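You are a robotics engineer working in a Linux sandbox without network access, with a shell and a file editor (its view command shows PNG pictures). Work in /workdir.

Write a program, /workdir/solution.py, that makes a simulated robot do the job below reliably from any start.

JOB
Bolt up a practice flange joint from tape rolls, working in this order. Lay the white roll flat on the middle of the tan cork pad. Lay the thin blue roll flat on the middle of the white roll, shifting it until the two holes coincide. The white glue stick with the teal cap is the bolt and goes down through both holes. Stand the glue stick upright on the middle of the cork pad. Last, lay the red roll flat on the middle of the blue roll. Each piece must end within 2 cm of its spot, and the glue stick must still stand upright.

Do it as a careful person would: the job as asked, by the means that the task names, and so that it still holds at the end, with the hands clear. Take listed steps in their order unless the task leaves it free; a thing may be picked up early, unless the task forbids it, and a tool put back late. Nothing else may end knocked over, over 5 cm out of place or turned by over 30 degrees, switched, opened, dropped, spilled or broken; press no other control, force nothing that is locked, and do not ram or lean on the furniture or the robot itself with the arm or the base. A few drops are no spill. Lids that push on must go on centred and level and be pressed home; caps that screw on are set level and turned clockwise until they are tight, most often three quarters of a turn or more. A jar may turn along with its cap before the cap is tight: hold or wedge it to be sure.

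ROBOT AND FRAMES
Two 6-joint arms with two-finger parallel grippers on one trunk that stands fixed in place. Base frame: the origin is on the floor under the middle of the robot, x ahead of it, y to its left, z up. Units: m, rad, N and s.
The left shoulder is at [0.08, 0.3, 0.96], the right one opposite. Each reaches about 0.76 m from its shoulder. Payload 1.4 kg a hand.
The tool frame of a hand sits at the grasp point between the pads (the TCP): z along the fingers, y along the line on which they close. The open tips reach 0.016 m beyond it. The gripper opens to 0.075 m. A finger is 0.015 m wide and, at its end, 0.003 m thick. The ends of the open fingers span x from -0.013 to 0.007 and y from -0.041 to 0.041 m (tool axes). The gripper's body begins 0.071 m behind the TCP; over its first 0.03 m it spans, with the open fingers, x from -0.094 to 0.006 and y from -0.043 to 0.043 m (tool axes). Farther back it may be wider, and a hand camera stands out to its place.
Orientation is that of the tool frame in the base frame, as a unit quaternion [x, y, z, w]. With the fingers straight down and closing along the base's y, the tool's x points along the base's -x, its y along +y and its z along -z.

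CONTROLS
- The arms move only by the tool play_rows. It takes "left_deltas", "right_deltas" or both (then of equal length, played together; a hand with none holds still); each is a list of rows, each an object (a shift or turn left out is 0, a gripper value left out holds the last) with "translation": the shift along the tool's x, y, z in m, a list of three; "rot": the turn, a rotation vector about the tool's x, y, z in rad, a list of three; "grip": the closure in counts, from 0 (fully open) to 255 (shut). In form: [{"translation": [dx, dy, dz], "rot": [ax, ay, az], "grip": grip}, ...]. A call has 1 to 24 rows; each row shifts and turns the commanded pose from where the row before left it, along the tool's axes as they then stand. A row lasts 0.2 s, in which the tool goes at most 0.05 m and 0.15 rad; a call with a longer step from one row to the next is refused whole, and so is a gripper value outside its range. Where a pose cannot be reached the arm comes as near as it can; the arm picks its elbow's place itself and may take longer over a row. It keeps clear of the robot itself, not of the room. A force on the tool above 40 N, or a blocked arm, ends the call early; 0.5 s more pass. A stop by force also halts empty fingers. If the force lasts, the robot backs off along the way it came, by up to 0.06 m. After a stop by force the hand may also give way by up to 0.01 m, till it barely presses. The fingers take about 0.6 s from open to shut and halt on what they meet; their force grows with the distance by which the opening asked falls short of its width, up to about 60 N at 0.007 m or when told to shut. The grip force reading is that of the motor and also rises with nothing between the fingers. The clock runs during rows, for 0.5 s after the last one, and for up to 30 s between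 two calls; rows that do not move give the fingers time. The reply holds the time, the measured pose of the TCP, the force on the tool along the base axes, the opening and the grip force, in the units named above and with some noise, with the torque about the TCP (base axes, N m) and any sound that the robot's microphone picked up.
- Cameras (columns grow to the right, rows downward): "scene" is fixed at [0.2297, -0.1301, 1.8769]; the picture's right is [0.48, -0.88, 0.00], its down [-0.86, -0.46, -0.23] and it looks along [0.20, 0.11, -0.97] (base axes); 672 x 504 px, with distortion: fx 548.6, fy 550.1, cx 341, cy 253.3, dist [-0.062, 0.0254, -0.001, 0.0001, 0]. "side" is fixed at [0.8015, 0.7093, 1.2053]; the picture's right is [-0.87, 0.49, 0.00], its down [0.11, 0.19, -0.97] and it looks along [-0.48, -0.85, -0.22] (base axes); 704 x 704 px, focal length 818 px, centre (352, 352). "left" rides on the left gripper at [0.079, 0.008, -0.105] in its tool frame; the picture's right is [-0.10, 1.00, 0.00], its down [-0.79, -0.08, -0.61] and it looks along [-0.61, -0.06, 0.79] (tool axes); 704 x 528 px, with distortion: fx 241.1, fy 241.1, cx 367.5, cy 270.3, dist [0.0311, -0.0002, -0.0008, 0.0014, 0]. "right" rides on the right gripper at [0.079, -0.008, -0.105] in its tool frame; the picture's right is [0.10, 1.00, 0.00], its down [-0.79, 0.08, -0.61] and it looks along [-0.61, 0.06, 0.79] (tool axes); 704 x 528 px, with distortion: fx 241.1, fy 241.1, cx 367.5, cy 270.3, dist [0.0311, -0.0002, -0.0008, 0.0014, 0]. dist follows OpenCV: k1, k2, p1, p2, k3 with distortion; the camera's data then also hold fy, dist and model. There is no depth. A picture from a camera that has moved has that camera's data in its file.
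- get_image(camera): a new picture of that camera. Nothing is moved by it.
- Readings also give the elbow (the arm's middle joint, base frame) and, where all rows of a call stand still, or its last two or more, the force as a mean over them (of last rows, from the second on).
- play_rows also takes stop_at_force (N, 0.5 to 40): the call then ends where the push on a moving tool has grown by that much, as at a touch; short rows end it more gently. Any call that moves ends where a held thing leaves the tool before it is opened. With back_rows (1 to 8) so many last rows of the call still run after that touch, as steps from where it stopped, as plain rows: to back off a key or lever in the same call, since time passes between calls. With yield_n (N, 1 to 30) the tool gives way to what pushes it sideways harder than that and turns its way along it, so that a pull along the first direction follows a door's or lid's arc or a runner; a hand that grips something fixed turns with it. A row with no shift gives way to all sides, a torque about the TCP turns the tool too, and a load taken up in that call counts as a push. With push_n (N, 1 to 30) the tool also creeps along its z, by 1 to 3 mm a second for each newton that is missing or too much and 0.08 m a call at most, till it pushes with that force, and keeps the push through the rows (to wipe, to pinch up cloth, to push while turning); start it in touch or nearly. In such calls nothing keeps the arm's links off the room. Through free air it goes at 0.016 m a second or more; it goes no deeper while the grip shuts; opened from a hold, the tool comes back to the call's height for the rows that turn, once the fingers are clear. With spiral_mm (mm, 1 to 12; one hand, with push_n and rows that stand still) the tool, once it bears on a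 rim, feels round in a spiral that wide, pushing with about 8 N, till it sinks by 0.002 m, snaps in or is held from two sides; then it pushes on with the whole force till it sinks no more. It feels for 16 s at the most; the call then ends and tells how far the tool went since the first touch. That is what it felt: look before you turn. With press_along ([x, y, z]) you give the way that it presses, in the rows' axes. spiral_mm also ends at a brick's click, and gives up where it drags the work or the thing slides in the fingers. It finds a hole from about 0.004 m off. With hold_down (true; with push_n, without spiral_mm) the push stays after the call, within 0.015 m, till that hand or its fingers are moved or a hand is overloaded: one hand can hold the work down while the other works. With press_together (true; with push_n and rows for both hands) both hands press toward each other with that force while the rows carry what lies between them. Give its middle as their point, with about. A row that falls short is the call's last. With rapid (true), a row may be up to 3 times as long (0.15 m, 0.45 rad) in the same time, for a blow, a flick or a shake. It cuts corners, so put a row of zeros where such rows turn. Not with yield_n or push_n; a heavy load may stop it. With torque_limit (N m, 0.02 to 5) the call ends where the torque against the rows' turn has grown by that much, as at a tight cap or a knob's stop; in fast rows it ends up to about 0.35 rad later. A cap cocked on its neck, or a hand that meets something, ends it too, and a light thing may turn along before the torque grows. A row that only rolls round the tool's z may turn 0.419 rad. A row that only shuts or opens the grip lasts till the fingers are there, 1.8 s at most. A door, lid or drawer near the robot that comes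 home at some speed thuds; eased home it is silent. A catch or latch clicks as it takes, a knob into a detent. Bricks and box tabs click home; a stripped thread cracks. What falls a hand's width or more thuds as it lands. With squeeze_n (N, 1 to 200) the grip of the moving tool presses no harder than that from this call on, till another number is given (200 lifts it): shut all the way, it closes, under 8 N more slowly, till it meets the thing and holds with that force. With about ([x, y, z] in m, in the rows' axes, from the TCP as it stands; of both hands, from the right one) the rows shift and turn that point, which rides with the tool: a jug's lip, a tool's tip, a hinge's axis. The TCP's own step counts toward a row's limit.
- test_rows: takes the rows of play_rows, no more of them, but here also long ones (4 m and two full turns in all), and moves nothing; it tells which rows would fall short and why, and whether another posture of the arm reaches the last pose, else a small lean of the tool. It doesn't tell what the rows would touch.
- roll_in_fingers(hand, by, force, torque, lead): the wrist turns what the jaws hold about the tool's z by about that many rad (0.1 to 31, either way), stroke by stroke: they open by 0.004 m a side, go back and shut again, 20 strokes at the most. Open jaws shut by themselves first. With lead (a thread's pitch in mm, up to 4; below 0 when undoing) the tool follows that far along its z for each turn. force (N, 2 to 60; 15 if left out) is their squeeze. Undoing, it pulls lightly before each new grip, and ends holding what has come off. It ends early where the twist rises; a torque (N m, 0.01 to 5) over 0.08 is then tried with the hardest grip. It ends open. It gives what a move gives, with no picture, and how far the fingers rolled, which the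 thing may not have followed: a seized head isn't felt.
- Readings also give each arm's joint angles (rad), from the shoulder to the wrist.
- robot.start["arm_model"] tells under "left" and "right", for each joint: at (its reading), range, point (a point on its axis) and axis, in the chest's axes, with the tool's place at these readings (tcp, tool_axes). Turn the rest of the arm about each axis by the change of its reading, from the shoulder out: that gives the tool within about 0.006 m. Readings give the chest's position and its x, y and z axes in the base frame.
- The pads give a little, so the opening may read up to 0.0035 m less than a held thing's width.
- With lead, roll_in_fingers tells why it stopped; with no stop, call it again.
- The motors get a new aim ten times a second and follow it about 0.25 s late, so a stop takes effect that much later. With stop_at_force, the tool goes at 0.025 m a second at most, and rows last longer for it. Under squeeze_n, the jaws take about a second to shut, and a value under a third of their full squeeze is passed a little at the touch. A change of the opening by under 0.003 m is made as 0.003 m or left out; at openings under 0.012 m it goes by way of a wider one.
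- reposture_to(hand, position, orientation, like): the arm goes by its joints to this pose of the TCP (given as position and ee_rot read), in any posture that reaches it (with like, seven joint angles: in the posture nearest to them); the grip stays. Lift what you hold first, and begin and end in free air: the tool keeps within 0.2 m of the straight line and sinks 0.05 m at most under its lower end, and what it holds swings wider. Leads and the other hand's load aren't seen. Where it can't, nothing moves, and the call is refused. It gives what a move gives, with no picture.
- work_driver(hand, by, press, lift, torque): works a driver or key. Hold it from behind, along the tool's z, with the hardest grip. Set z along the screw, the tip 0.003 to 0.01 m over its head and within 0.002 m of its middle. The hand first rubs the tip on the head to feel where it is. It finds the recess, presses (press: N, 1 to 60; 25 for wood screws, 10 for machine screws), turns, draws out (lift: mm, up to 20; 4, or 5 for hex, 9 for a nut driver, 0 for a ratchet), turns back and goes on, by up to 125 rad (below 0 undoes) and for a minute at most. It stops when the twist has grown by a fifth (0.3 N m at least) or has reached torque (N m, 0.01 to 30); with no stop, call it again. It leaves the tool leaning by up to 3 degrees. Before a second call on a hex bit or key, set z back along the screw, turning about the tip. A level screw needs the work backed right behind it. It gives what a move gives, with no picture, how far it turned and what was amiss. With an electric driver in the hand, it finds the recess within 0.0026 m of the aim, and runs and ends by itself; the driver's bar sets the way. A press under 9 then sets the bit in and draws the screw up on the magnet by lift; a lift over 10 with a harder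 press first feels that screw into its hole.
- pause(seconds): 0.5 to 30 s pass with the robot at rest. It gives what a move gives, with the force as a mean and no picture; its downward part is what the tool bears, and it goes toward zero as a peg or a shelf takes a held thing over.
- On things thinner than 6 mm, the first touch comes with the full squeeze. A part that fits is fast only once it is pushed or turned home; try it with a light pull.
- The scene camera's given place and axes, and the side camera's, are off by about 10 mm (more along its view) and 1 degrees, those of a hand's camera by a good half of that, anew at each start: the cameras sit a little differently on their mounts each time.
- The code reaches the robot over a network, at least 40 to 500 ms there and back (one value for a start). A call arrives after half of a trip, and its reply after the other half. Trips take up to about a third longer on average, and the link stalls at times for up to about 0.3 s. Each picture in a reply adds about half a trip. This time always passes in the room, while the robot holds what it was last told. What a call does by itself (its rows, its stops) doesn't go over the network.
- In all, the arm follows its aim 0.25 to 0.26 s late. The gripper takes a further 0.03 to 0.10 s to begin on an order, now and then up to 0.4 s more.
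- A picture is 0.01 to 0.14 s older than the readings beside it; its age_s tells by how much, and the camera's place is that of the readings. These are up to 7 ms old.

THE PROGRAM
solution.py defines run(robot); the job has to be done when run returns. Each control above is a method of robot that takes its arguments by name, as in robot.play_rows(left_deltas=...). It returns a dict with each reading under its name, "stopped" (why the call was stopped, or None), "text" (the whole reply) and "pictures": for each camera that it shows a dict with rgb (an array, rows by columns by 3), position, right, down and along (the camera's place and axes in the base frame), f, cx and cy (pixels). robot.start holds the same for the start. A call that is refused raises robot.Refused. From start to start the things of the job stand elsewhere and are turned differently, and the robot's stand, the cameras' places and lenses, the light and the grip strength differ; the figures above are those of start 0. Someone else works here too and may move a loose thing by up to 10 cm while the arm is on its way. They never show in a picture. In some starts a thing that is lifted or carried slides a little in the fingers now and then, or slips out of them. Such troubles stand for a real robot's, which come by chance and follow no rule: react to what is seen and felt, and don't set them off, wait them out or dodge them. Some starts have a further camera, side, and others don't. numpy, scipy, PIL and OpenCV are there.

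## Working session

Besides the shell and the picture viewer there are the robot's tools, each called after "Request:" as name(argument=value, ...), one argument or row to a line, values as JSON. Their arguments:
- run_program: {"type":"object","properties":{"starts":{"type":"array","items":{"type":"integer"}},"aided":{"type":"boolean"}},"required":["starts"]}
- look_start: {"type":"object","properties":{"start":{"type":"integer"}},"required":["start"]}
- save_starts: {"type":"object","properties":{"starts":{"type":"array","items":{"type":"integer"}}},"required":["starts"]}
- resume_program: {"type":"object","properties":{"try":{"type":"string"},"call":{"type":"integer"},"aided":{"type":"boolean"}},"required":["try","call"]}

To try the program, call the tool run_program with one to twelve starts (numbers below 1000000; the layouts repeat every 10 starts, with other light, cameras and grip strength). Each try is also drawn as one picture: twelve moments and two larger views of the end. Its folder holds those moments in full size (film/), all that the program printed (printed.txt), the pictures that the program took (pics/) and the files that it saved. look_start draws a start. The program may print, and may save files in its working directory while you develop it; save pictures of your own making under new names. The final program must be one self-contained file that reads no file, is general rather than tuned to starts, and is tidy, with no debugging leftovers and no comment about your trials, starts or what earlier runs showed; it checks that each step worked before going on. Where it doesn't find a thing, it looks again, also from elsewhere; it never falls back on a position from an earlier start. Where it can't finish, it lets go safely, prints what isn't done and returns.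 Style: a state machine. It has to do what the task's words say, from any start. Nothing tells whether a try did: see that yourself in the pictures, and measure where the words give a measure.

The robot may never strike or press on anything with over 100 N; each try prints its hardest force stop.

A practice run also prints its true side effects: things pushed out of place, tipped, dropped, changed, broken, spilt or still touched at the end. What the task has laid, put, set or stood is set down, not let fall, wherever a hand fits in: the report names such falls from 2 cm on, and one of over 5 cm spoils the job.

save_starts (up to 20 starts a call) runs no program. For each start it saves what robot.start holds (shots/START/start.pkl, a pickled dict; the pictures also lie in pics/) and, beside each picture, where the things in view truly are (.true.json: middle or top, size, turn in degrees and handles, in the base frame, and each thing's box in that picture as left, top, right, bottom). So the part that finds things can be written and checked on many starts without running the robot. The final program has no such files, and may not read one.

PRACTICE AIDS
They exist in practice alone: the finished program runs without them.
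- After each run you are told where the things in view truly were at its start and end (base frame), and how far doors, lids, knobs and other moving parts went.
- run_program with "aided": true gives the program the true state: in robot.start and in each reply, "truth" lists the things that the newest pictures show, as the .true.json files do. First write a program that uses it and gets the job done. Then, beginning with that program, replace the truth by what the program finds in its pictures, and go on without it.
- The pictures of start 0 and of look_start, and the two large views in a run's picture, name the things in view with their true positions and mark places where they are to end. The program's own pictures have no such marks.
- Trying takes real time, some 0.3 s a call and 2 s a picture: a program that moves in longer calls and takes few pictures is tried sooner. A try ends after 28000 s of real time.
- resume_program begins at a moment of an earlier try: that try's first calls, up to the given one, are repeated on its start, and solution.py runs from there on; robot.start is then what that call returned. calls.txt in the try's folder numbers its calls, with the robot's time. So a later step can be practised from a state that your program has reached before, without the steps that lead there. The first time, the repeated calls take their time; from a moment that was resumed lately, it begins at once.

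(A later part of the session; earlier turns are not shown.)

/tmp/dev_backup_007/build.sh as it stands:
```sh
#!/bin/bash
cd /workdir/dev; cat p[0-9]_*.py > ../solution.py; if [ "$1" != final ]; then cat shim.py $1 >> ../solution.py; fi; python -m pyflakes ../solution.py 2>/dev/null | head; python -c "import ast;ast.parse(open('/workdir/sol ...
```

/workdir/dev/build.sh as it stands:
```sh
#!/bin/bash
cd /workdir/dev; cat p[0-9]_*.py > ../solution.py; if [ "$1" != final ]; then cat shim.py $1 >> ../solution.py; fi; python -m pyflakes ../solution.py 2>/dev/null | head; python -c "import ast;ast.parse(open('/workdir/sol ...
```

```bash
cd /workdir/dev; cat p1_vision.py
```

```text
# ------------------------------------------------------------------------------------ vision

COLOURS = ("white", "blue", "red", "teal", "white top", "blue top", "red top", "teal top", "tan", "dark")
FEWEST_EDGES = 20


def balanced(rgb):
    """The picture with the room's greys made neutral and of a set brightness."""
    pixels = rgb[::6, ::6].reshape(-1, 3) + 4.0
    pixels = pixels[(pixels.max(axis=1) < 250) & (pixels.min(axis=1) > 30)]
    tints, grey = np.log(pixels / pixels[:, 1:2]), np.zeros(3)
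    for width in (0.15, 0.1, 0.07, 0.07, 0.05):
        weights = np.exp(-0.5 * np.sum((tints - grey) ** 2, axis=1) / width ** 2)
        grey = weights @ tints / weights.sum()
    gain = np.exp(-grey) * np.clip(200 / np.percentile(pixels[weights > 0.3, 1], 90), 0.8, 1.6)
    return np.minimum(rgb * gain, 255 * gain.min()).astype(np.float32)


def colour_maps(rgb):
    """How well each pixel fits each of COLOURS, from 0 to 1."""
    r, g, b = np.moveaxis(rgb + 4.0, -1, 0)
    u, v = np.log(r / g), np.log(b / g)
    bright = rgb.max(axis=-1)
    sides = [
        ramp(np.abs(u - 0.03), 0.19, 0.12) * ramp(np.abs(v + 0.05), 0.23, 0.15) * ramp(g, 45, 75),
        ramp(v - u, 0.15, 0.33) * ramp(v, 0.08, 0.18) * ramp(bright, 12, 25),
        ramp(u + 0.5 * (v + 0.05).clip(-0.2, 0.3), 0.38, 0.58) * ramp(bright, 22, 40),
        ramp(u, -0.20, -0.38) * ramp(np.abs(v), 0.26, 0.15),
    ]
    glare = 0.8 * ramp(bright, 140, 185)
    tan = ramp(u + v, -0.03, -0.11) * ramp(u, 0.0, 0.06) * ramp(u, 0.58, 0.43) * ramp(g, 45, 70)
    dark = ramp(bright, 130, 85) * ramp(np.abs(u), 0.6, 0.4) * ramp(np.abs(v), 0.8, 0.55)
    return np.array(sides + [np.maximum(side, glare) for side in sides] + [tan, dark], np.float32)


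def camera_pose(picture):
    axes = np.array([picture["right"], picture["down"], picture["along"]]).T
    return Pose(np.array(picture["position"], float), turn(rotvec(axes)))


class View:
    """One picture, with its camera's pose in the frame in which things are to be measured."""

    def __init__(self, picture, camera):
        self.rgb = cv2.GaussianBlur(balanced(picture["rgb"]), (0, 0), 0.7)
        self.tone = np.sqrt(self.rgb)
        self.colour = colour_maps(self.rgb)
        self.hidden = np.zeros(self.rgb.shape[:2], np.uint8)
        self.camera = camera
        self.focal = np.array([picture["f"], picture.get("fy", picture["f"])])
        self.centre = np.array([picture["cx"], picture["cy"]])
        self.dist = np.array(picture.get("dist", np.zeros(5)), float)

    def project(self, points):
        local = (points - self.camera.p) @ self.camera.R
        depth = np.maximum(local[..., 2], 1e-3)
        x, y = np.clip(local[..., 0] / depth, -2, 2), np.clip(local[..., 1] / depth, -2, 2)
        k1, k2, p1, p2, k3 = self.dist
        r2 = x * x + y * y
        gain = 1 + r2 * (k1 + r2 * (k2 + r2 * k3))
        bent = np.stack([x * gain + 2 * p1 * x * y + p2 * (r2 + 2 * x * x),
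                         y * gain + p1 * (r2 + 2 * y * y) + 2 * p2 * x * y], axis=-1)
        return bent * self.focal + self.centre

    def sample(self, layer, pixels):
        """Values of a layer at a two-dimensional array of pixels; zero outside the picture."""
        return cv2.remap(layer, pixels.astype(np.float32), None, cv2.INTER_LINEAR)

    def frames(self, pixels):
        return np.all((pixels > 3) & (pixels < np.array(self.hidden.shape[::-1]) - 4), axis=-1)

    def shows(self, pixels):
        rows, cols = self.hidden.shape
        x, y = np.moveaxis(np.rint(pixels).astype(int), -1, 0)
        return self.frames(pixels) & (self.hidden[y.clip(0, rows - 1), x.clip(0, cols - 1)] == 0)

    def hide(self, points, grow=3):
        """Masks the outline of a convex body that stands in front of what is sought."""
        hull = cv2.convexHull(np.rint(self.project(points)).astype(np.int32))
        cv2.fillConvexPoly(self.hidden, hull, 1)
        cv2.polylines(self.hidden, [hull], True, 1, 2 * grow)


class Edges:
    """Points along the visible edges of a model, each with the colour that lies on its inside."""

    def __init__(self):
        self.rows = []

    def add(self, points, inward, colour, crease=False):
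        if len(points) > 1:
            along = unit(np.gradient(points, axis=0))
            kind = np.tile([COLOURS.index(colour), crease], (len(points), 1))
            self.rows.append(np.hstack([points, along, np.broadcast_to(inward, points.shape), kind]))

    def line(self, a, b, count, inward, colour, crease=False):
        shares = (np.arange(count)[:, None] + 0.5) / count
        self.add(a + shares * (b - a), inward, colour, crease)

    def arc(self, radius, z, start, end, count, inward, colour, crease=False):
        """inward: the radial and the axial part of the way from the edge into the colour."""
        angles = start + (end - start) * (np.arange(count) + 0.5) / max(count, 1)
        radial = np.column_stack([np.cos(angles), np.sin(angles), np.zeros(count)])
        self.add(radius * radial + z * UP, inward[0] * radial + inward[1] * UP, colour, crease)

    def table(self):
        return np.vstack(self.rows)


def cylinder_sides(edges, eye, radius, low, high, count, colour):
    """Adds the two side outlines; returns the bearing of the eye and the half arc that faces it."""
    bearing = np.arctan2(eye[1], eye[0])
    half = np.arccos(min(1.0, radius / (np.hypot(eye[0], eye[1]) + 1e-9)))
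    if half > 0.3:
        for angle in (bearing - half, bearing + half):
            out = heading(angle)
            edges.line(radius * out + low * UP, radius * out + high * UP, count, -out, colour)
    return bearing, half


def roll_edges(name, eye):
    edges, radius, top = Edges(), RADIUS[name], HEIGHT[name] / 2
    distance = np.linalg.norm(eye)
    flank = np.hypot(eye[0], eye[1]) / distance * HEIGHT[name] / distance
    bearing, half = cylinder_sides(edges, eye, radius, -top, top, int(min(12, 60 * flank)), name)
    near, count = (bearing - half, bearing + half), int(22 * half)
    edges.arc(radius, -top, *near, count, (-0.05, 1), name)
    face = ramp((eye[2] - top) / distance, 0.05, 0.4)  # how open the top face lies to the eye
    edges.arc(radius, top, near[1], near[0] + 2 * np.pi, int(22 * (np.pi - half) * face), (-1, 0), name + " top")
    edges.arc(CORE[name], top, 0, 2 * np.pi, int(44 * face), (1, 0), name + " top")
    if flank > 0.06:
        edges.arc(radius, top, *near, count, (0, -1), name, crease=eye[2] > top - 0.05 * distance)
    return edges.table()


def stick_edges(eye, sunk):
    """sunk: the stick stands in the shade of a roll's hole, where little but its top is seen."""
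    edges, radius, top = Edges(), RADIUS["stick"], HEIGHT["stick"] / 2
    seam = top - (0.024 if sunk else CAP_LENGTH)
    bearing, half = cylinder_sides(edges, eye, radius, seam, top - 0.004, 8 if sunk else 12, "teal")
    near = (bearing - 0.8 * half, bearing + 0.8 * half)
    far = (bearing + half, bearing - half + 2 * np.pi)
    edges.arc(radius - 0.0015, top - 0.001, *(far if eye[2] > top else near), 8, (-0.3, -1), "teal top")
    if sunk:
        edges.arc(radius - 0.0008, top - 0.001, 0, 2 * np.pi, 20, (-1, 0), "teal top", crease=True)
        return edges.table()
    cylinder_sides(edges, eye, radius, -top + 0.002, seam, 14, "white")
    edges.arc(radius, seam, *near, 8, (0, 1), "teal")
    edges.arc(radius, -top, *near, 8, (0, 1), "white")
    if np.linalg.norm(eye) < 0.25:
        edges.arc(radius, BAND[0] - top, *near, 5, (0, -1), "white")
        edges.arc(radius, BAND[1] - top, *near, 5, (0, 1), "white")
    return edges.table()


def pad_edges():
    edges = Edges()
    corners = np.array([[1, 1, 1], [-1, 1, 1], [-1, -1, 1], [1, -1, 1]]) * np.append(PAD_HALF, HEIGHT["pad"] / 2)
    for a, b in zip(corners, np.roll(corners, -1, axis=0)):
        edges.line(a, b, 24, unit(np.cross(UP, b - a)), "tan")
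    return edges.table()


def finger_edges(width, mirror):
    """The outline of the open fingers in the tool frame; the left gripper mirrors the right one."""
    edges = Edges()
    for side in (-1, 1):
        def at(x, y, z):
            return np.array([x, side * (width / 2 + y), z])
        inward = np.array([0.0, -side, 0.0])
        edges.line(at(0.0062, 0.002, 0.017), at(0.0067, 0.0071, -0.0123), 10, inward, "dark")
        edges.line(at(0.0067, 0.0071, -0.0123), at(0.0061, 0.0237, -0.0503), 14, inward, "dark")
        edges.line(at(-0.0079, 0.0, 0.0128), at(-0.0452, 0.002, -0.0282), 14, -inward, "dark")
    rack = np.array([0.0076, mirror * (0.013 - width / 2), -0.064])
    edges.line(rack, rack + [0, mirror * 0.016, 0], 8, -UP, "dark")
    return edges.table()


def part_distance(name, pose, points):
    """The signed distance of points from a part, taken as a slab, a tube or a cylinder."""
    arm = points - pose.p
    if name == "pad":
        return corner_distance((np.abs(arm @ pose.R[:, :2]) - PAD_HALF).max(axis=-1), arm[..., 2] - HEIGHT[name] / 2)
    along = arm @ pose.axis
    out = np.sqrt(np.maximum(np.einsum("...i,...i", arm, arm) - along ** 2, 0))
    beside = np.maximum(out - RADIUS[name], BORE - out if name in ROLLS else -1.0)
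    return corner_distance(beside, np.abs(along) - HEIGHT[name] / 2)


def part_model(name, others=()):
    """The part's edges as seen from an eye; others: (name, pose in its frame) of what may hide them."""
    sunk = any(other in ROLLS and np.linalg.norm(pose.p) < BORE for other, pose in others)

    def model(eye):
        table = roll_edges(name, eye) if name in ROLLS else stick_edges(eye, sunk) if name == "stick" else pad_edges()
        for other, pose in others:
            points = table[:, None, :3]
            rays = unit(eye - points)
            reach = np.sum((pose.p - points) * rays, axis=-1, keepdims=True) + np.linspace(-0.06, 0.06, 25)[:, None]
            gaps = part_distance(other, pose, points + reach.clip(0.002, np.linalg.norm(eye)) * rays)
            table = table[gaps.min(axis=1) > -0.0003]
        return table
    return model


def laid_out(view, model, pose):
    """The model's edge points at a pose: places, pixels, outward picture normals and kinds."""
    table = model(pose.inverse().apply(view.camera.p))
    points = pose.apply(table[:, :3])
    pixels = view.project(points)
    along = unit(view.project(points + 1e-4 * table[:, 3:6] @ pose.R.T) - pixels)
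    inward = view.project(points + 1e-4 * table[:, 6:9] @ pose.R.T) - pixels
    normals = along[:, ::-1] * [1, -1]
    normals *= -np.sign(np.sum(normals * inward, axis=1, keepdims=True))
    return points, pixels, normals, table[:, 9].astype(int), table[:, 10] > 0


def edge_strength(view, inner, outer, colour, crease):
    """How much pairs of pixels look like the two sides of an edge; edge points run along axis 0."""
    own_in, own_out = np.zeros(inner.shape[:2]), np.zeros(inner.shape[:2])
    for k in np.unique(colour):
        own_in[colour == k] = view.sample(view.colour[k], inner[colour == k])
        own_out[colour == k] = view.sample(view.colour[k], outer[colour == k])
    step = np.linalg.norm(view.sample(view.tone, inner) - view.sample(view.tone, outer), axis=-1)
    alike = np.where(crease[:, None], 0.0, 0.45 * own_out)
    return own_in * (1 - alike) * step / (step + 1.2) * view.shows(inner) * view.shows(outer)


def search(view, model, pose, doubt):
    """Samples poses round a guess; returns the few that fit best and how many pixels they may be off."""
    points, pixels, normals, colour, crease = laid_out(view, model, pose)
    if view.shows(pixels).sum() < FEWEST_EDGES:
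        return [pose], 3.0
    thin = slice(None, None, 2)
    arms, normals, shape = (points - pose.p)[thin, None], normals[thin, None], np.linalg.cholesky(doubt).T
    random = np.random.default_rng(0)
    trials, reach = 1.3 * random.normal(size=(2500, 6)), None
    for stage, share in enumerate((0.4, 0.16, 0.0)):
        moves = trials @ shape
        moved = view.project(arms + np.cross(moves[:, 3:], arms) + moves[:, :3] + pose.p)
        reach = reach or np.clip(0.6 * np.median(np.abs(np.sum((moved - pixels[thin, None]) * normals, -1))), 3, 10)
        gap = max(2.0, reach * (1 - 0.25 * stage))
        score = edge_strength(view, moved - gap * normals, moved + gap * normals, colour[thin], crease[thin])
        best = trials[np.argsort(0.003 * np.sum(trials ** 2, axis=1) - score.mean(axis=0))[:20]]
        trials = np.vstack([best, np.repeat(best, 40, axis=0) + share * random.normal(size=(800, 6))])
    return [Pose(pose.p + move[:3], turn(move[3:]) @ pose.R) for move in best[[0, 6, 19]] @ shape] + [pose], reach


def find_edges(view, pixels, normals, colour, crease, reach):
    """For each edge point, how far along its normal the picture's edge lies, and how clear it is."""
    steps = np.arange(-reach - 1, reach + 1.01, 0.5)
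    line = pixels[:, None] + steps[:, None] * normals[:, None]
    across = normals[:, None]
    slope = np.linalg.norm(view.sample(view.tone, line + across) - view.sample(view.tone, line - across),
                           axis=-1)
    strength = edge_strength(view, line - 2.2 * across, line + 2.2 * across, colour, crease)
    peak = (slope >= np.roll(slope, 1, axis=1)) & (slope > np.roll(slope, -1, axis=1))
    peak[:, [0, -1]] = False
    merit = strength * peak * slope / (slope + 0.6)
    k = np.argmax(merit * np.exp(-0.5 * (steps / reach) ** 2), axis=1).clip(1, len(steps) - 2)
    rows = np.arange(len(k))
    before, at, after = slope[rows, k - 1], slope[rows, k], slope[rows, k + 1]
    offset = steps[k] + 0.25 * (after - before) / np.maximum(2 * at - before - after, 1e-6)
    return offset.clip(-reach - 1, reach + 1), ramp(merit[rows, k], 0.05, 0.3)


@dataclass
class Fit:
    pose: Pose
    shown: int  # how many of the model's edge points are in view
    hits: float  # how many of these lie on an edge of the picture
    change: np.ndarray  # the shift and the turn from the guess
    doubt: np.ndarray  # their covariance
    surprise: float  # their size, against what was expected

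    @property
    def share(self):
        return self.hits / max(self.shown, FEWEST_EDGES)

    @property
    def clear(self):
        return self.share > 0.55 + 0.008 * self.surprise

    @property
    def merit(self):
        return self.hits - 0.4 * (self.shown - self.hits) - 0.5 * self.surprise


def refine(views, pose, guess, doubt, reach):
    """Draws the models of (view, model) pairs that share one pose onto the pictures' edges."""
    prior = np.linalg.inv(doubt)
    for reach in (reach, reach, 0.7 * reach, 0.5 * reach, 3, 2.5, 2.5):
        reach = max(reach, 2.5)
        slopes, offsets, weights, shown = [np.zeros((0, 6))], [[]], [[]], 0
        for view, model in views:
            points, pixels, normals, colour, crease = laid_out(view, model, pose)
            if not view.shows(pixels).any():
                continue
            offset, weight = find_edges(view, pixels, normals, colour, crease, reach)
            shift = np.stack([np.sum((view.project(points + 1e-5 * e) - pixels) * normals, axis=1)
                              for e in np.eye(3)], axis=1) / 1e-5
            slopes.append(np.hstack([shift, np.cross(points - pose.p, shift)]))
            offsets.append(offset)
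            weights.append(weight)
            shown += view.shows(pixels).sum()
        slope, offset, weight = (np.concatenate(a) for a in (slopes, offsets, weights))
        change, step = np.append(pose.p - guess.p, rotvec(pose.R @ guess.R.T)), np.zeros(6)
        for scale in (0.7 * reach, 0.4 * reach, 0.3 * reach):
            trust = 0.15 * weight / (1 + ((offset - slope @ step) / scale) ** 2) ** 2
            information = slope.T @ (trust[:, None] * slope) + prior
            step = np.linalg.solve(information, slope.T @ (trust * offset) - prior @ change)
        pose, change = Pose(pose.p + step[:3], turn(step[3:]) @ pose.R), change + step
    hits = np.sum(weight * ramp(np.abs(offset - slope @ step), 2.2, 1.2))
    return Fit(pose, shown, hits, change, np.linalg.inv(information), change @ prior @ change)


def locate(view, model, guess, doubt):
    """The best fit of a model near a guess; doubt is the covariance of its shift and turn."""
    starts, reach = search(view, model, guess, doubt)
    return max((refine([(view, model)], start, guess, doubt, reach) for start in starts), key=lambda fit: fit.merit)
```

```bash
cd /workdir/dev; cat p2_map.py; cat show.sh; cat calls.py
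```

```text
# ------------------------------------------------------------------------- the map of the bench

CELL = 0.0025
GRID_X, GRID_Y = np.meshgrid(np.arange(0.2, 1.05, CELL), np.arange(-0.7, 0.7, CELL), indexing="ij")
SMALL_THINGS, LARGE_THINGS = 0.04, 0.11  # how high unknown things are taken to be


def resting(name, xy, floor, R=ORIGIN.R):
    return Pose(np.array([xy[0], xy[1], floor + HEIGHT[name] / 2]), R)


def seat_height(name):
    """The height on which a part stands in the finished joint."""
    return seat_height(SUPPORT[name]) + HEIGHT[SUPPORT[name]] if name in SUPPORT else BENCH_Z


def skin(name, pose):
    """Points all over a part."""
    circle = heading(np.arange(24) * np.pi / 12)
    if name == "pad":
        rim = np.array([[1, 1, 0], [-1, 1, 0], [-1, -1, 0], [1, -1, 0]]) * np.append(PAD_HALF, 0)
    else:
        rim = np.vstack([RADIUS[name] * circle, WALL * circle]) if name in ROLLS else RADIUS[name] * circle
    return pose.apply(np.vstack([rim + share * HEIGHT[name] * UP for share in np.linspace(-0.5, 0.5, 7)]))


def underside(name, pose):
    return skin(name, pose)[:, 2].min()


def plane_pixels(view, z):
    return view.project(np.dstack([GRID_X, GRID_Y, np.full(GRID_X.shape, z)]))


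def cells(points):
    i = np.rint((points[..., 0] - GRID_X[0, 0]) / CELL).astype(int).clip(0, GRID_X.shape[0] - 1)
    j = np.rint((points[..., 1] - GRID_Y[0, 0]) / CELL).astype(int).clip(0, GRID_X.shape[1] - 1)
    return i, j


def gap_to(mask):
    """Each cell's distance from the nearest cell of a mask."""
    gaps = cv2.distanceTransform((~mask).astype(np.uint8), cv2.DIST_L2, cv2.DIST_MASK_PRECISE)
    return np.minimum(gaps * CELL, 1.0)


def without_slivers(mask, radius):
    return mask & (gap_to(gap_to(~mask) > radius) <= 1.5 * radius)


def hull_of(mask):
    hull = np.zeros(mask.shape, np.uint8)
    if mask.any():
        cv2.fillConvexPoly(hull, cv2.convexHull(cv2.findNonZero(mask.astype(np.uint8))), 1)
    return hull > 0


def templates(name, level):
    """(yaw, template) pairs: positive where the part's colour lies, negative round it."""
    x, y = np.meshgrid(*[np.arange(-36, 37) * CELL] * 2, indexing="ij")
    r = np.hypot(x, y)
    if name == "pad":
        shapes = []
        for yaw in np.radians(np.arange(0, 180, 12)):
            out = np.maximum(np.abs(x * np.cos(yaw) + y * np.sin(yaw)) - PAD_HALF[0],
                             np.abs(y * np.cos(yaw) - x * np.sin(yaw)) - PAD_HALF[1])
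            shapes.append((yaw, out < 0, (out > 0.002) & (out < 0.015)))
    elif name == "stick":
        shapes = [(0.0, r < 0.011, (r > 0.032) & (r < 0.05))]
    elif level:
        face = (r > BORE + 0.002) & (r < RADIUS[name])
        shapes = [(0.0, face, (r < 0.034) | (np.abs(r - 0.074) < 0.006))]
    else:
        shapes = [(0.0, r < 0.06, np.abs(r - 0.084) < 0.006)]
    return [(yaw, (on / on.sum() - off / off.sum()).astype(np.float32)) for yaw, on, off in shapes]


def candidates(view, name, floor, region=True, level=True):
    """Up to two poses, resting at a given height, at which the picture looks most like the part."""
    layer = view.colour[COLOURS.index({"pad": "tan", "stick": "teal"}.get(name, name))] * (view.hidden == 0)
    if name == "white":
        layer = layer * ramp(view.rgb[..., 1], 110, 210)
    top = floor + HEIGHT[name] - (0.012 if name == "stick" else 0.0)
    layer = view.sample(layer, plane_pixels(view, top))
    shapes = templates(name, level)
    scores = region * np.array([cv2.filter2D(layer, -1, t, borderType=cv2.BORDER_CONSTANT) for _, t in shapes])
    found = []
    while len(found) < 2 and scores.max() > (0.25 if level else 0.15):
        k, i, j = np.unravel_index(np.argmax(scores), scores.shape)
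        found.append(resting(name, (GRID_X[i, j], GRID_Y[i, j]), floor, about(2, shapes[k][0])))
        scores[:, max(i - 16, 0):i + 17, max(j - 16, 0):j + 17] = 0
    return found


def tumbled(view, name, upright):
    """The leaning or lying poses that fit best where the picture has the colour of an upright part."""
    patch = (HEIGHT[name] - CAP_LENGTH) / 2 * UP if name == "stick" else np.zeros(3)
    steps = np.arange(-6, 7) * (0.002 if name == "stick" else 0.004)
    shifts = np.array([[x, y, 0.0] for x in steps for y in steps])
    found = []
    for lean in np.radians(np.arange(12, 92, 13)):
        for bearing in np.linspace(0, 2 * np.pi, round(32 * np.sin(lean)), endpoint=False):
            R = turn(lean * heading(bearing))
            pose = Pose(upright.apply(patch) - R @ patch, R)
            points, _, normals, colour, crease = laid_out(view, part_model(name), pose)
            pixels, across = view.project(points[:, None] + shifts), 2 * normals[:, None]
            score = np.sum(edge_strength(view, pixels - across, pixels + across, colour, crease) - 0.15, axis=0)
            found.append((score.max(), pose.shifted(shifts[score.argmax()])))
    return [pose for _, pose in sorted(found, key=lambda pair: -pair[0])[:5]]


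def convincing(name, fit):
    return fit.share > ({"stick": 0.45, "pad": 0.66}.get(name, 0.55) if fit.pose.level else 0.7)


def map_doubt(pose):
    """How well the overhead camera places a part; it can't tell the height of one that is propped up."""
    if pose.level:
        return spread([0.0025, 0.0025, 0.0012], [0.008, 0.008, 0.02])
    return spread([0.006, 0.006, 0.003 if pose.lean > 1.4 else 0.018], 0.07)


def overhead_pose(picture):
    """The fixed camera's pose, raised or lowered till the parts' sizes put them on the bench."""
    view, errors = View(picture, camera_pose(picture)), []
    for name in ("white", "red", "pad"):
        for guess in candidates(view, name, BENCH_Z)[:1]:
            fit = locate(view, part_model(name), guess, spread([0.004, 0.004, 0.02], [0.004, 0.004, 0.1]))
            if convincing(name, fit):
                errors.append(fit.pose.p[2] - guess.p[2])
    return view.camera.shifted(-np.median(errors or [0.0]) * UP)


class Bench:
    """Where the parts lie, and where other things take up room."""

    def __init__(self):
        self.parts = {}
        self.wood = None
        self.places = np.zeros(GRID_X.shape, bool)  # where parts have been seen
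        self.bare = np.zeros(GRID_X.shape, bool)  # where the bench's wood has been seen
        self.things = np.zeros(GRID_X.shape, bool)
        self.usable = np.ones(GRID_X.shape, bool)  # where a part may be
        self.edge_gap = np.zeros(GRID_X.shape)
        self.thing_gaps = []
        self.other_hand = np.zeros((0, 4))  # as balls, while it is over the bench

    def without(self, name):
        bench = copy(self)
        bench.parts = {other: pose for other, pose in self.parts.items() if other != name}
        return bench

    def beside(self, balls):
        bench = copy(self)
        bench.other_hand = balls
        return bench

    def in_joint(self, pose):
        return "pad" in self.parts and apart(pose.p, self.parts["pad"].p) < 0.04

    def seat(self, name):
        """Where a part belongs: on its support, or where that is going to be."""
        support = self.parts.get(SUPPORT[name])
        return resting(name, (support if support and self.in_joint(support) else self.parts["pad"]).p, seat_height(name))

    def covers(self, name):
        """The parts that lie or lean on this one."""
        pose = self.parts[name]
        return [other for other, place in self.without(name).parts.items()
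                if (place.p[2] > pose.p[2] + 0.02 if place.level == pose.level else pose.level)
                and part_distance(name, pose, skin(other, place)).min() < 0.004]

    def miss(self, name):
        """How far a part lies from its spot; infinite unless it rests level at the right height."""
        if name not in self.parts or "pad" not in self.parts:
            return np.inf
        pose, seat = self.parts[name], self.seat(name)
        level = pose.lean < 0.1 and abs(pose.p[2] - seat.p[2]) < 0.006
        return apart(pose.p, seat.p) if level else np.inf

    def model(self, name, pose):
        """The edge model of a part at a pose, less what the other parts hide."""
        return part_model(name, [(other, pose.inverse() @ place) for other, place in self.parts.items()
                                 if other not in (name, "pad")])

    def overlap(self, name, poses):
        """How deep a part at these poses would reach into the other parts; below zero, its gap from them."""
        gaps = [part_distance(other, place, skin(name, poses)).min(axis=-1)
                for other, place in self.without(name).parts.items()]
        return -np.min(gaps, axis=0) if gaps else -np.ones(poses.p.shape[:-1])

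    def settled(self, name, pose, eye):
        """The lowest free pose along the line of sight."""
        ray = (eye - pose.p) / (eye - pose.p)[2]
        poses = pose.shifted((BENCH_Z - underside(name, pose) + np.arange(0, 0.14, 0.002)[:, None]) * ray)
        return Pose(poses.p[np.argmax(self.overlap(name, poses) < 0.003)], pose.R)

    def propped(self, name, pose):
        """Whether a part that is not level lies on its side or leans on another."""
        points = skin(name, pose)
        raised = points[points[:, 2] > points[:, 2].min() + 0.007]
        gaps = [part_distance(other, place, raised).min() for other, place in self.without(name).parts.items()]
        return pose.lean > 1.4 or min(gaps, default=1.0) < 0.005

    def likelihood(self, name, fit):
        """A fit's merit, less if the part would lie inside another one or lean on nothing."""
        weight = 1.0 if fit.pose.level else 0.85 if self.propped(name, fit.pose) else 0.3
        return fit.merit * weight * (0.7 if name != "pad" and self.overlap(name, fit.pose) > 0.0055 else 1.0)

    def level_fit(self, view, name, guess, doubt=0.0):
        doubt = spread(np.array([0.004, 0.004, 0.001]) + doubt, np.array([0.004, 0.004, 0.1]) + 4 * doubt)
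        fit = locate(view, self.model(name, guess), guess, doubt)
        fit.pose = Pose(np.append(fit.pose.p[:2], guess.p[2]), swing(fit.pose.axis, UP) @ fit.pose.R)
        return fit

    def level_fits(self, view, name, doubt):
        floors = [(BENCH_Z, self.usable)]
        for other, place in self.without(name).parts.items():
            if place.level and (other == "pad" or other in ROLLS and name in ROLLS):
                near = np.hypot(GRID_X - place.p[0], GRID_Y - place.p[1]) < 0.055
                floors.append((place.p[2] + HEIGHT[other] / 2, near))
        return [self.level_fit(view, name, guess, doubt)
                for floor, region in floors for guess in candidates(view, name, floor, region)]

    def tumbled_fits(self, view, name, doubt):
        doubt = spread(0.004 + doubt, 0.1)
        for upright in candidates(view, name, BENCH_Z, self.usable, level=False):
            for pose in tumbled(view, name, upright):
                for _ in range(2):
                    guess = self.settled(name, pose, view.camera.p)
                    fit = refine([(view, self.model(name, guess))], guess, guess, doubt, 3)
                    pose = fit.pose
                if name in ROLLS and pose.axis[2] < 0:
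                    fit.pose = Pose(pose.p, pose.R @ about(0, np.pi))
                yield fit

    def find(self, view, name, doubt=0.0):
        """Looks for a part all over a picture, whose camera's pose may be off by some doubt."""
        def best(fits):
            return max((fit for fit in fits if convincing(name, fit) and self.usable[cells(fit.pose.p)]),
                       default=None, key=lambda fit: self.likelihood(name, fit))

        fit = best(self.level_fits(view, name, doubt))
        if name != "pad" and (fit is None or fit.share < 0.7 or self.likelihood(name, fit) < fit.merit):
            fit = best([*filter(None, [fit]), *self.tumbled_fits(view, name, doubt)])
        return fit and fit.pose

    def update(self, view, name):
        """Maps a part anew, unless an arm or a roll on top of it hides its place."""
        known = self.parts.get(name)
        covers = self.covers(name) if known else []
        in_sight = view.shows(view.project(skin(name, known))).mean() if known else 1.0
        if in_sight < 0.7 or any(cover in ROLLS and self.parts[cover].level for cover in covers):
            return
        fit = known and known.level and self.level_fit(view, name, known)
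        pose = fit.pose if fit and fit.share > (0.6 if name == "stick" else 0.7) else self.find(view, name)
        if pose and (in_sight > 0.9 or apart(pose.p, known.p) < 0.12):
            self.parts[name] = pose
        elif known and not covers and in_sight > 0.9:
            del self.parts[name]

    def map_things(self, view):
        """Finds the bench's front and left edges, and marks what is neither bare wood nor a part."""
        for name, pose in self.parts.items():
            view.hide(skin(name, pose))
        pixels = plane_pixels(view, BENCH_Z)
        seen = view.shows(pixels)
        r, g, b = np.moveaxis(np.log(view.sample(view.rgb, pixels) + 4.0), -1, 0)
        tint = np.dstack([r - g, b - g, g])
        self.places[cells(np.array([pose.p for pose in self.parts.values()]))] = True
        if self.wood is None:
            self.wood = np.median(tint[seen & (gap_to(hull_of(self.places)) < 0.07)], axis=0)
        redder, bluer, lighter = np.moveaxis(tint - self.wood, -1, 0)
        wooden = (np.abs(redder - 0.03) < 0.17) & (np.abs(bluer) < 0.25) & (np.abs(lighter + 0.35) < 0.75)
        bare = without_slivers(seen & wooden & (redder > -0.07) & (lighter > -0.5), 0.008)
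        _, labels, stats, _ = cv2.connectedComponentsWithStats(bare.astype(np.uint8))
        self.bare |= labels == 1 + np.argmax(stats[1:, cv2.CC_STAT_AREA])
        columns = cells(np.array([[0.0, -0.1], [0.0, 0.1]]))[1]
        right, left = GRID_X[hull_of(self.bare)[:, columns].argmax(axis=0), 0]
        slant = (left - right) / 0.2
        along = GRID_Y + slant * GRID_X
        self.edge_gap = np.minimum(GRID_X - (left + right) / 2 - slant * GRID_Y, along[self.bare].max() - along)
        self.things = np.where(seen, ~wooden, self.things) | ~view.frames(pixels)
        things = without_slivers(self.things & (self.edge_gap > 0), 0.008)
        large = without_slivers(gap_to(gap_to(things) > 0.02) > 0.02, 0.06)
        self.thing_gaps = [(gap_to(things), SMALL_THINGS), (gap_to(large), LARGE_THINGS)]
        self.usable = (self.edge_gap > -0.03) & (~large | (gap_to(self.bare) < 0.02) | (gap_to(self.places) < 0.06))

    def clearance(self, points, skip=()):
        """The distance of points from the bench and from all that is on it."""
        height = points[..., 2] - BENCH_Z
        nearest, index = np.minimum(height, ball_distance(self.other_hand, points)), cells(points)
        for gap, tall in self.thing_gaps:
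            nearest = np.minimum(nearest, corner_distance(gap[index] - CELL, height - tall))
        for name, pose in self.parts.items():
            if name not in skip:
                nearest = np.minimum(nearest, part_distance(name, pose, points))
        return nearest

    def room_for(self, name, places):
        """The free margin round a part that would stand on the bare bench at these places."""
        index = cells(places)
        room = np.minimum(self.edge_gap[index], self.thing_gaps[0][0][index])
        for other, pose in self.parts.items():
            if other != name:
                room = np.minimum(room, apart(places, pose.p) - RADIUS[other])
        return room - RADIUS[name]


#!/bin/bash
# show.sh RUN FROM TO [m]: the debug lines between two call numbers
awk -v a=$2 -v b=$3 '/^\[[0-9]+\]/{n=substr($1,2,length($1)-2)+0} n>=a && n<=b' /workdir/runs/$1/dbg.txt | if [ "$4" = m ]; then cat; else grep -v '^      move'; fi | grep -v -E '^\[[0-9]+\] (survey|recover)|offsets|^Took|^Set the' | uniq | cut -c1-230
"""calls.py RUN FROM TO"""
import sys,pickle,numpy as np
np.set_printoptions(precision=3,suppress=True,linewidth=200)
d=pickle.load(open(f'/workdir/runs/{sys.argv[1]}/log.pkl','rb'))
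for i in range(int(sys.argv[2]),int(sys.argv[3])+1):
    n,k,r=d['log'][i-1]
    if n=='get_image': print(i,n,k['camera']); continue
    s='left' if 'left_deltas' in k else 'right'
    rows=k.get(s+'_deltas',[])
    print(i,n[:5],s[0],len(rows),'g',rows[-1].get('grip') if rows else '',{a:b for a,b in k.items() if 'deltas' not in a} or '',f"t {r['clock']:.1f}",r[s+'_position'],'w',r[s+'_width'],r[s+'_gripper_force'],'F',r[s+'_wrist_force'],'q',np.array(r[s+'_joint angles'])[[1,3,4]],(r['stopped'] or '')[:60],[l[:90] for l in r['text'].split('\n') if 'heard' in l or 'reach' in l or 'short' in l] or '')
```

```bash
cd /workdir/dev; ./build.sh; wc -l ../solution.py
```

```text
1805 ../solution.py
```

Request:
run_program(
  starts=[60,61,63,67],
)

```text
start 60: the program ran to its end; ended at 231 s after 125 calls; force stops 0; side effects: none; picture: runs/015_start60/film.png
truly, at the start (base frame, m): parcel tape roll middle [0.433, -0.212, 0.924], turned 81.0 degrees; cork pad middle [0.469, -0.045, 0.904], turned -106.0 degrees; masking tape middle [0.617, 0.064, 0.912], turned -79.0 degrees; glue stick middle [0.42, 0.265, 0.948], turned -14.0 degrees; parcel tape roll middle [0.586, -0.268, 0.924], turned -98.0 degrees; wax sponge middle [0.53, 0.224, 0.916]; care cards drawer middle [0.542, -0.46, 0.755], slid to 0.0 (shut 0.0, open 0.32); swing tags drawer middle [0.542, 0.08, 0.755], slid to 0.0 (shut 0.0, open 0.32); open wax tin middle [0.7, 0.31, 0.908], turned -180.0 degrees
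truly, at the end (base frame, m): parcel tape roll middle [0.473, -0.045, 0.932], turned 108.0 degrees; cork pad middle [0.469, -0.045, 0.904], turned -106.0 degrees; masking tape middle [0.476, -0.049, 0.968], turned -107.0 degrees; glue stick middle [0.475, -0.051, 0.956], turned -46.0 degrees; parcel tape roll middle [0.477, -0.05, 1.005], turned -87.0 degrees; wax sponge middle [0.53, 0.224, 0.916]; care cards drawer middle [0.542, -0.46, 0.755], slid to 0.0 (shut 0.0, open 0.32)
truly, parts that move: care cards drawer slides from 0 (shut) to 320 (open) mm: 0 at the start, 0 to 0 on the way, 0 at the end; swing tags drawer slides from 0 (shut) to 320 (open) mm: 0 at the start, 0 to 0 on the way, 0 at the end; sensitivity dial turns from 0 (shut) to 70 (open) degrees: -0 at the start, -0 to -0 on the way, -0 at the end
The joint is done.

start 61: the program ran to its end; ended at 246 s after 151 calls; force stops 0; side effects: none; picture: runs/015_start61/film.png
truly, at the start (base frame, m): parcel tape roll middle [0.551, -0.145, 0.924], turned 171.0 degrees; cork pad middle [0.59, 0.01, 0.904], turned -165.0 degrees; masking tape middle [0.639, 0.17, 0.912], turned -163.0 degrees; glue stick middle [0.52, 0.155, 0.948], turned 139.0 degrees; parcel tape roll middle [0.754, -0.226, 0.924], turned 150.0 degrees; wax sponge middle [0.599, 0.3, 0.916]; care cards drawer middle [0.642, -0.46, 0.755], slid to 0.0 (shut 0.0, open 0.32); swing tags drawer middle [0.642, 0.08, 0.755], slid to 0.0 (shut 0.0, open 0.32); open wax tin middle [0.8, 0.31, 0.908], turned -180.0 degrees
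truly, at the end (base frame, m): parcel tape roll middle [0.591, 0.01, 0.932], turned -173.0 degrees; cork pad middle [0.59, 0.01, 0.904], turned -165.0 degrees; masking tape middle [0.595, 0.006, 0.968], turned 140.0 degrees; glue stick middle [0.594, 0.008, 0.956], turned 124.0 degrees; parcel tape roll middle [0.598, 0.006, 1.005], turned 175.0 degrees; wax sponge middle [0.599, 0.3, 0.916]; care cards drawer middle [0.642, -0.46, 0.755], slid to 0.0 (shut 0.0, open 0.32)
truly, parts that move: care cards drawer slides from 0 (shut) to 320 (open) mm: 0 at the start, 0 to 0 on the way, 0 at the end; swing tags drawer slides from 0 (shut) to 320 (open) mm: 0 at the start, 0 to 0 on the way, 0 at the end; sensitivity dial turns from 0 (shut) to 70 (open) degrees: -0 at the start, -0 to -0 on the way, -0 at the end
Trouble: the white roll is not where it was.
Drew the red roll nearer.
The joint is done.

start 63: the program ran to its end; ended at 322 s after 189 calls; force stops 0; side effects: parcel tape roll was let fall 4 cm into its place; picture: runs/015_start63/film.png
truly, at the start (base frame, m): parcel tape roll middle [0.547, -0.286, 0.924], turned -84.0 degrees; cork pad middle [0.644, -0.109, 0.904], turned -84.0 degrees; masking tape middle [0.653, 0.066, 0.912], turned 155.0 degrees; glue stick middle [0.54, 0.02, 0.948], turned 16.0 degrees; parcel tape roll middle [0.815, -0.302, 0.924], turned -142.0 degrees; wax sponge middle [0.63, 0.211, 0.916]; swing tags drawer middle [0.642, 0.03, 0.755], slid to 0.0 (shut 0.0, open 0.32); open wax tin middle [0.8, 0.26, 0.908], turned -180.0 degrees; care cards drawer middle [0.642, -0.51, 0.755], slid to 0.0 (shut 0.0, open 0.32)
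truly, at the end (base frame, m): parcel tape roll middle [0.647, -0.108, 0.932], turned -30.0 degrees; cork pad middle [0.644, -0.109, 0.904], turned -84.0 degrees; masking tape middle [0.643, -0.106, 0.968], turned 151.0 degrees; glue stick middle [0.648, -0.11, 0.956], turned 1.0 degrees; parcel tape roll middle [0.718, -0.19, 0.929], turned -96.0 degrees; wax sponge middle [0.63, 0.211, 0.916]
truly, parts that move: swing tags drawer slides from 0 (shut) to 320 (open) mm: 0 at the start, 0 to 0 on the way, 0 at the end; care cards drawer slides from 0 (shut) to 320 (open) mm: 0 at the start, 0 to 0 on the way, 0 at the end; sensitivity dial turns from 0 (shut) to 70 (open) degrees: -0 at the start, -0 to -0 on the way, -0 at the end; needle detector switch turns from -7 (shut) to 7 (open) degrees: -7 at the start, -7 to -7 on the way, -7 at the end
Drew the blue roll nearer.
Drew the red roll nearer.
Drew the red roll nearer.
Trouble: the right arm stopped: stopped in row 5 (right hand): the held thing left the tool; the commanded pos
The red roll has slipped out of the fingers.
Trouble: the right arm stopped: stopped in row 13 (right hand): the held thing left the tool; the commanded po
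The red roll has slipped out of the fingers.
Trouble: no way to bring the red roll to its place.
Trouble: no way to bring the red roll to its place.
Not in place: red roll.

start 67: the program ran to its end; ended at 241 s after 145 calls; force stops 0; side effects: none; picture: runs/015_start67/film.png
truly, at the start (base frame, m): parcel tape roll middle [0.533, -0.199, 0.924], turned -6.0 degrees; cork pad middle [0.562, -0.018, 0.904], turned 175.0 degrees; masking tape middle [0.693, 0.178, 0.912], turned 84.0 degrees; glue stick middle [0.525, 0.192, 0.948], turned -176.0 degrees; parcel tape roll middle [0.802, -0.106, 0.924], turned -127.0 degrees; wax sponge middle [0.658, 0.3, 0.916]; care cards drawer middle [0.642, -0.46, 0.755], slid to 0.0 (shut 0.0, open 0.32); swing tags drawer middle [0.642, 0.08, 0.755], slid to 0.0 (shut 0.0, open 0.32); open wax tin middle [0.8, 0.31, 0.908], turned -180.0 degrees
truly, at the end (base frame, m): parcel tape roll middle [0.565, -0.015, 0.932], turned 30.0 degrees; cork pad middle [0.562, -0.018, 0.904], turned 175.0 degrees; masking tape middle [0.566, -0.017, 0.968], turned 88.0 degrees; glue stick middle [0.567, -0.022, 0.956], turned 168.0 degrees; parcel tape roll middle [0.568, -0.014, 1.005], turned -116.0 degrees; wax sponge middle [0.658, 0.3, 0.916]
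truly, parts that move: care cards drawer slides from 0 (shut) to 320 (open) mm: 0 at the start, 0 to 0 on the way, 0 at the end; swing tags drawer slides from 0 (shut) to 320 (open) mm: 0 at the start, 0 to 0 on the way, 0 at the end
Drew the red roll nearer.
The joint is done.
```

View /workdir/runs/015_start63/film.png

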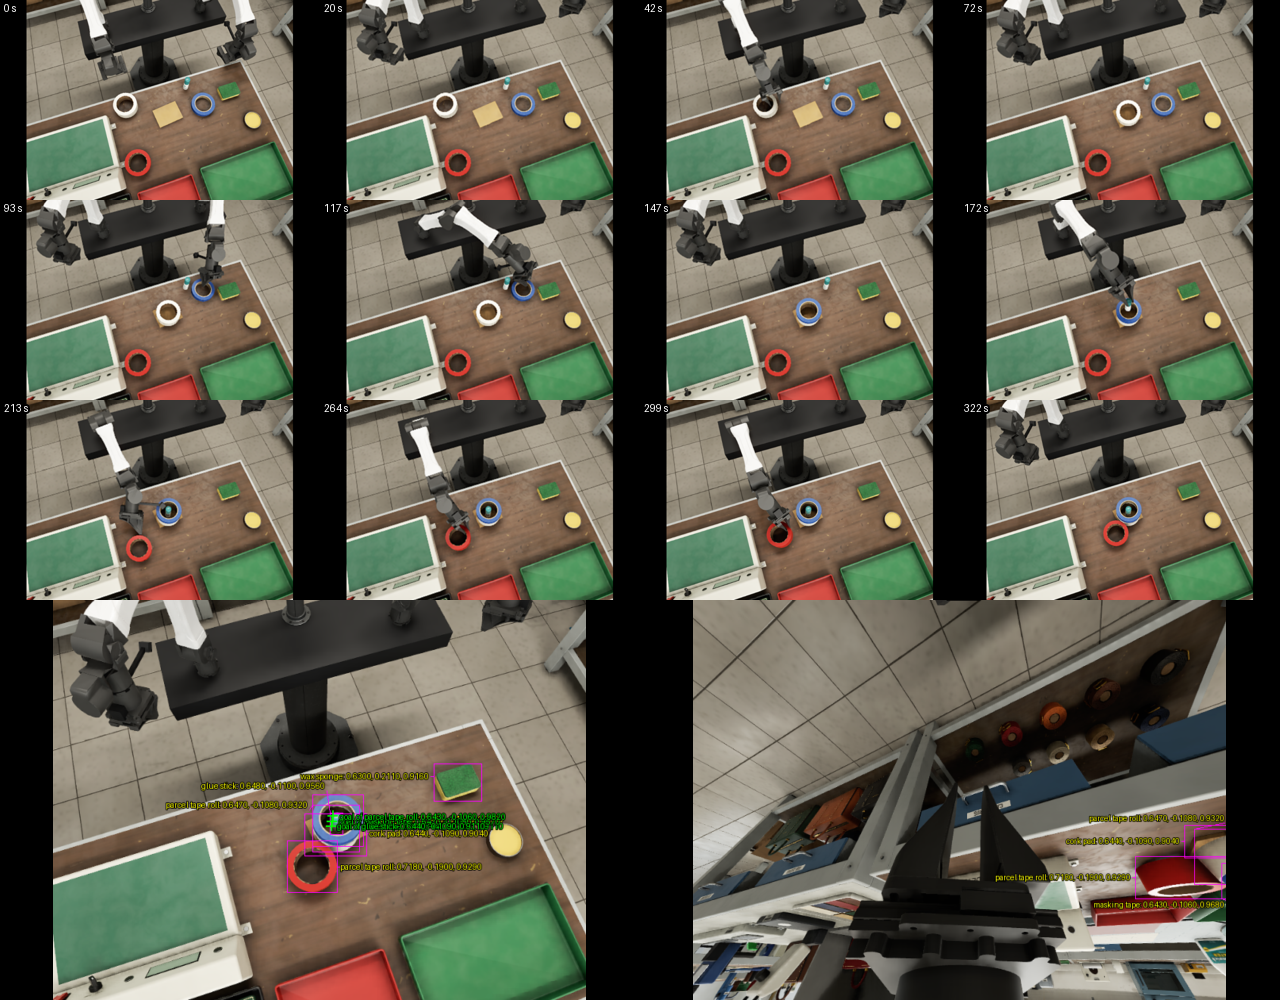

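```bash
cd /workdir/dev; ./show.sh 015_start63 110 200 m; ls ../runs/015_start63 | head -80 | tr '\n' ' '
```

```text
    ov33 map {'red': [819, -301, 924], 'pad': [652, -101, 904], 'white': [655, -99, 932], 'blue': [655, -99, 969], 'stick': [655, -101, 956]} miss {'white': 3.2, 'blue': 0.6, 'stick': 3.1}
[117] drag red right cost 12.10 tilt 60 off -25 roll 60 slack 3 goal [ 710 -251  924]
    ov34 T red 0.97/140 s0 [1 0 0] | pad 0.00/0 s0 ** | white 0.00/0 s0 ** do [-6  1 -2] [ 0.5  2.1 -0.1]
      move 1 calls err [1 1 2] [ 0.4 -0.2 -0. ] w 0.0 droop [  2  -1  11 -14  -1  -7]
    ov35 T red 0.98/131 s0 [0 0 0] | pad 0.00/0 s0 ** | white 0.00/0 s0 ** do [0 0 0] [-0.   0.1  0. ]
      move 4 calls err [-1  0 -4] [-0.2  0.2  0.1] w 0.0 droop [  3  15 -30  22  -2  -1]
    ov36 T red 0.94/113 s1 [2 1 1] | pad 0.00/0 s0 ** | white 0.00/0 s0 ** do [-2 -2 -1] [-0.1  0.1  0.7]
      move 1 calls err [ 2  2 -1] [-0.2  0.5  0.1] w 0.0 droop [-1  4 -6  0  1  0]
Drew the red roll nearer.
    ov37 map {'red': [764, -277, 924], 'pad': [652, -101, 904], 'white': [655, -99, 932], 'blue': [655, -99, 969], 'stick': [655, -101, 956]} miss {'white': 3.2, 'blue': 0.4, 'stick': 2.9}
[135] drag red right cost 5.64 tilt 62 off -12 roll 26 slack 19 goal [ 705 -266  924]
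    ov38 T red 0.94/96 s0 [0 0 0] | pad 0.00/0 s0 ** | white 0.00/0 s0 ** do [ 1 -2  2] [-0.5 -0.3 -0.1]
      move 1 calls err [ 1  0 -2] [-0.1 -0.1 -0.1] w 0.0 droop [ 1 -1 -2  1  1  4]
    ov39 T red 0.93/94 s0 [0 0 0] | pad 0.00/0 s0 ** | white 0.00/0 s0 ** do [ 0  0 -1] [-0.  0.  0.]
      move 1 calls err [-1  0  3] [ 0.1 -0.1  0. ] w 0.0 droop [ 2  6 -5 -1 -2  3]
    ov40 T red 0.94/75 s1 [0 2 0] | pad 0.00/0 s0 ** | white 0.00/0 s0 ** do [ 0 -3  0] [-0.  -0.1  1.2]
      move 1 calls err [ 1  1 -2] [ 0.   0.5 -0.2] w 0.0 droop [ -1  -6  14 -18   3  -1]
Drew the red roll nearer.
    ov41 map {'red': [715, -268, 924], 'pad': [652, -101, 904], 'white': [655, -99, 932], 'blue': [655, -99, 969], 'stick': [655, -102, 956]} miss {'white': 3.2, 'blue': 0.4, 'stick': 2.8}
[148] pick red right cost 3.07 tilt 59 off 14 roll 0 slack 42 goal [ 655  -99 1005]
    ov42 T red 0.89/100 s0 [0 1 0] | blue 1.00/50 s0 | white 0.99/51 s1 do [4 0 1] [-0.  -1.7 -1.3]
      move 1 calls err [1 1 0] [ 0.2 -0.4 -0.1] w 0.0444 droop [ 0 -5 10 -7  6 -5]
    ov43 T red 0.89/105 s0 [0 0 0] | blue 1.00/54 s0 | white 1.00/52 s0 do [0 1 0] [ 0.1 -0.1 -0.1]
      move 1 calls err [0 0 2] [ 0.  -0.1  0.4] w 0.0444 droop [  1  -3  13 -11  -1  -1]
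    ov44 T red 0.78/71 s0 [0 0 0] | white 0.98/50 s0 | blue 0.90/48 s0 do [0 0 0] [ 0.1 -0.1 -0.1]
      move 2 calls err [-3  0 -2] [-0.2  1.2  0.1] w 0.0147 droop [  0 -12   3 -40   3  -3]
    ov45 held red 0.93/69 s4 [14  8 -9] [ 1.1 -3.6 -0. ] w 0.0147
    ov46 map {'pad': [652, -101, 904], 'white': [655, -99, 932], 'blue': [655, -99, 969], 'stick': [655, -102, 956]} miss {'white': 3.2, 'blue': 0.4, 'stick': 2.7}
[160] place red right cost 1.53 tilt 58 off 14 roll 0 slack 40 goal [ 655  -99 1008]
    !! call 161 stopped in row 5 (right hand): the held thing left the tool; the commanded pose is now the measured one []
Trouble: the right arm stopped: stopped in row 5 (right hand): the held thing left the tool; the commanded pose is now the measured one.
The red roll has slipped out of the fingers.
      move 1 calls err [4 1 9] [ 0.4 -2.5  0.2] w 0.02 droop [ -1  -1 -12   8   2  -3]
    ov47 map {'pad': [652, -101, 904], 'white': [655, -99, 932], 'blue': [655, -100, 969], 'stick': [655, -102, 956], 'red': [709, -262, 924]} miss {'white': 3.2, 'blue': 0.4, 'stick': 2.8}
[166] pick red right cost 3.32 tilt 59 off 13 roll -0 slack 43 goal [ 655 -100 1005]
    ov48 T red 0.90/104 s0 [0 1 0] | blue 1.00/70 s0 | white 0.98/63 s1 do [1 0 0] [-0.   0.   0.1]
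      move 1 calls err [2 1 3] [ 0.  -0.5  0.2] w 0.0439 droop [-3  0  3  1  1  0]
    ov49 T red 0.92/102 s0 [0 0 0] | blue 0.98/65 s0 | white 0.99/58 s1 do [0 1 0] [-0.   0.   0.1]
      move 2 calls err [ 0 -1 -1] [ 0.1  0.1 -0.1] w 0.0439 droop [  0   3 -11   8   2   2]
    ov50 T red 0.73/70 s0 [0 1 0] | white 1.00/52 s0 | blue 0.97/40 s0 do [0 0 0] [ 0. -0.  0.]
      move 2 calls err [-2  2 -3] [ 0.2  0.8 -0.1] w 0.0175 droop [ -2 -17  -9 -21   5  -6]
    ov51 held red 0.92/63 s6 [ 4  3 -2] [ 4.8 -1.3 -0.1] w 0.0175
    ov52 map {'pad': [652, -101, 904], 'white': [655, -99, 932], 'blue': [655, -99, 969], 'stick': [655, -102, 956]} miss {'white': 3.2, 'blue': 0.3, 'stick': 2.8}
[179] place red right cost 1.41 tilt 56 off 15 roll -4 slack 31 goal [ 655  -99 1005]
    !! call 180 stopped in row 13 (right hand): the held thing left the tool; the commanded pose is now the measured one []
Trouble: the right arm stopped: stopped in row 13 (right hand): the held thing left the tool; the commanded pose is now the measured one.
The red roll has slipped out of the fingers.
      move 1 calls err [ 2 -1 16] [-0.  -3.1  0.3] w 0.02 droop [  1   6 -16  15   0  -3]
    ov53 map {'pad': [652, -101, 904], 'white': [655, -99, 932], 'blue': [652, -98, 969], 'stick': [655, -102, 956], 'red': [725, -184, 934, 10]} miss {'white': 3.2, 'blue': 3.4, 'stick': 2.8}
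Trouble: no way to bring the red roll to its place.
    ov54 map {'pad': [652, -101, 904], 'white': [655, -99, 932], 'blue': [651, -98, 969], 'stick': [655, -102, 956], 'red': [725, -187, 932, 7]} miss {'white': 3.2, 'blue': 3.8, 'stick': 2.8}
Trouble: no way to bring the red roll to its place.
    ov55 map {'pad': [652, -101, 904], 'white': [655, -99, 932], 'blue': [651, -98, 969], 'stick': [655, -102, 956], 'red': [725, -184, 934, 10]} miss {'white': 3.2, 'blue': 3.8, 'stick': 2.8}
[189] give_up
Not in place: red roll.
 cpu 52 calls 189
calls.txt dbg.txt film film.png log.pkl ov001_scene.jpg ov002_look.jpg ov003_look.jpg ov004_scene.jpg ov005_white.jpg ov006_white.jpg ov007_white.jpg ov008_held.jpg ov009_scene.jpg ov010_pad.jpg ov011_pad.jpg ov012_pad.jpg ov013_scene.jpg ov014_blue.jpg ov015_blue.jpg ov016_blue.jpg ov017_scene.jpg ov018_blue.jpg ov019_blue.jpg ov020_blue.jpg ov021_scene.jpg ov022_white.jpg ov023_white.jpg ov024_white.jpg ov025_scene.jpg ov026_stick.jpg ov027_stick.jpg ov028_stick.jpg ov029_scene.jpg ov030_blue.jpg ov031_blue.jpg ov032_blue.jpg ov033_scene.jpg ov034_red.jpg ov035_red.jpg ov036_red.jpg ov037_scene.jpg ov038_red.jpg ov039_red.jpg ov040_red.jpg ov041_scene.jpg ov042_red.jpg ov043_red.jpg ov044_red.jpg ov045_held.jpg ov046_scene.jpg ov047_scene.jpg ov048_red.jpg ov049_red.jpg ov050_red.jpg ov051_held.jpg ov052_scene.jpg ov053_scene.jpg ov054_scene.jpg ov055_scene.jpg pics printed.txt solution.py 
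```

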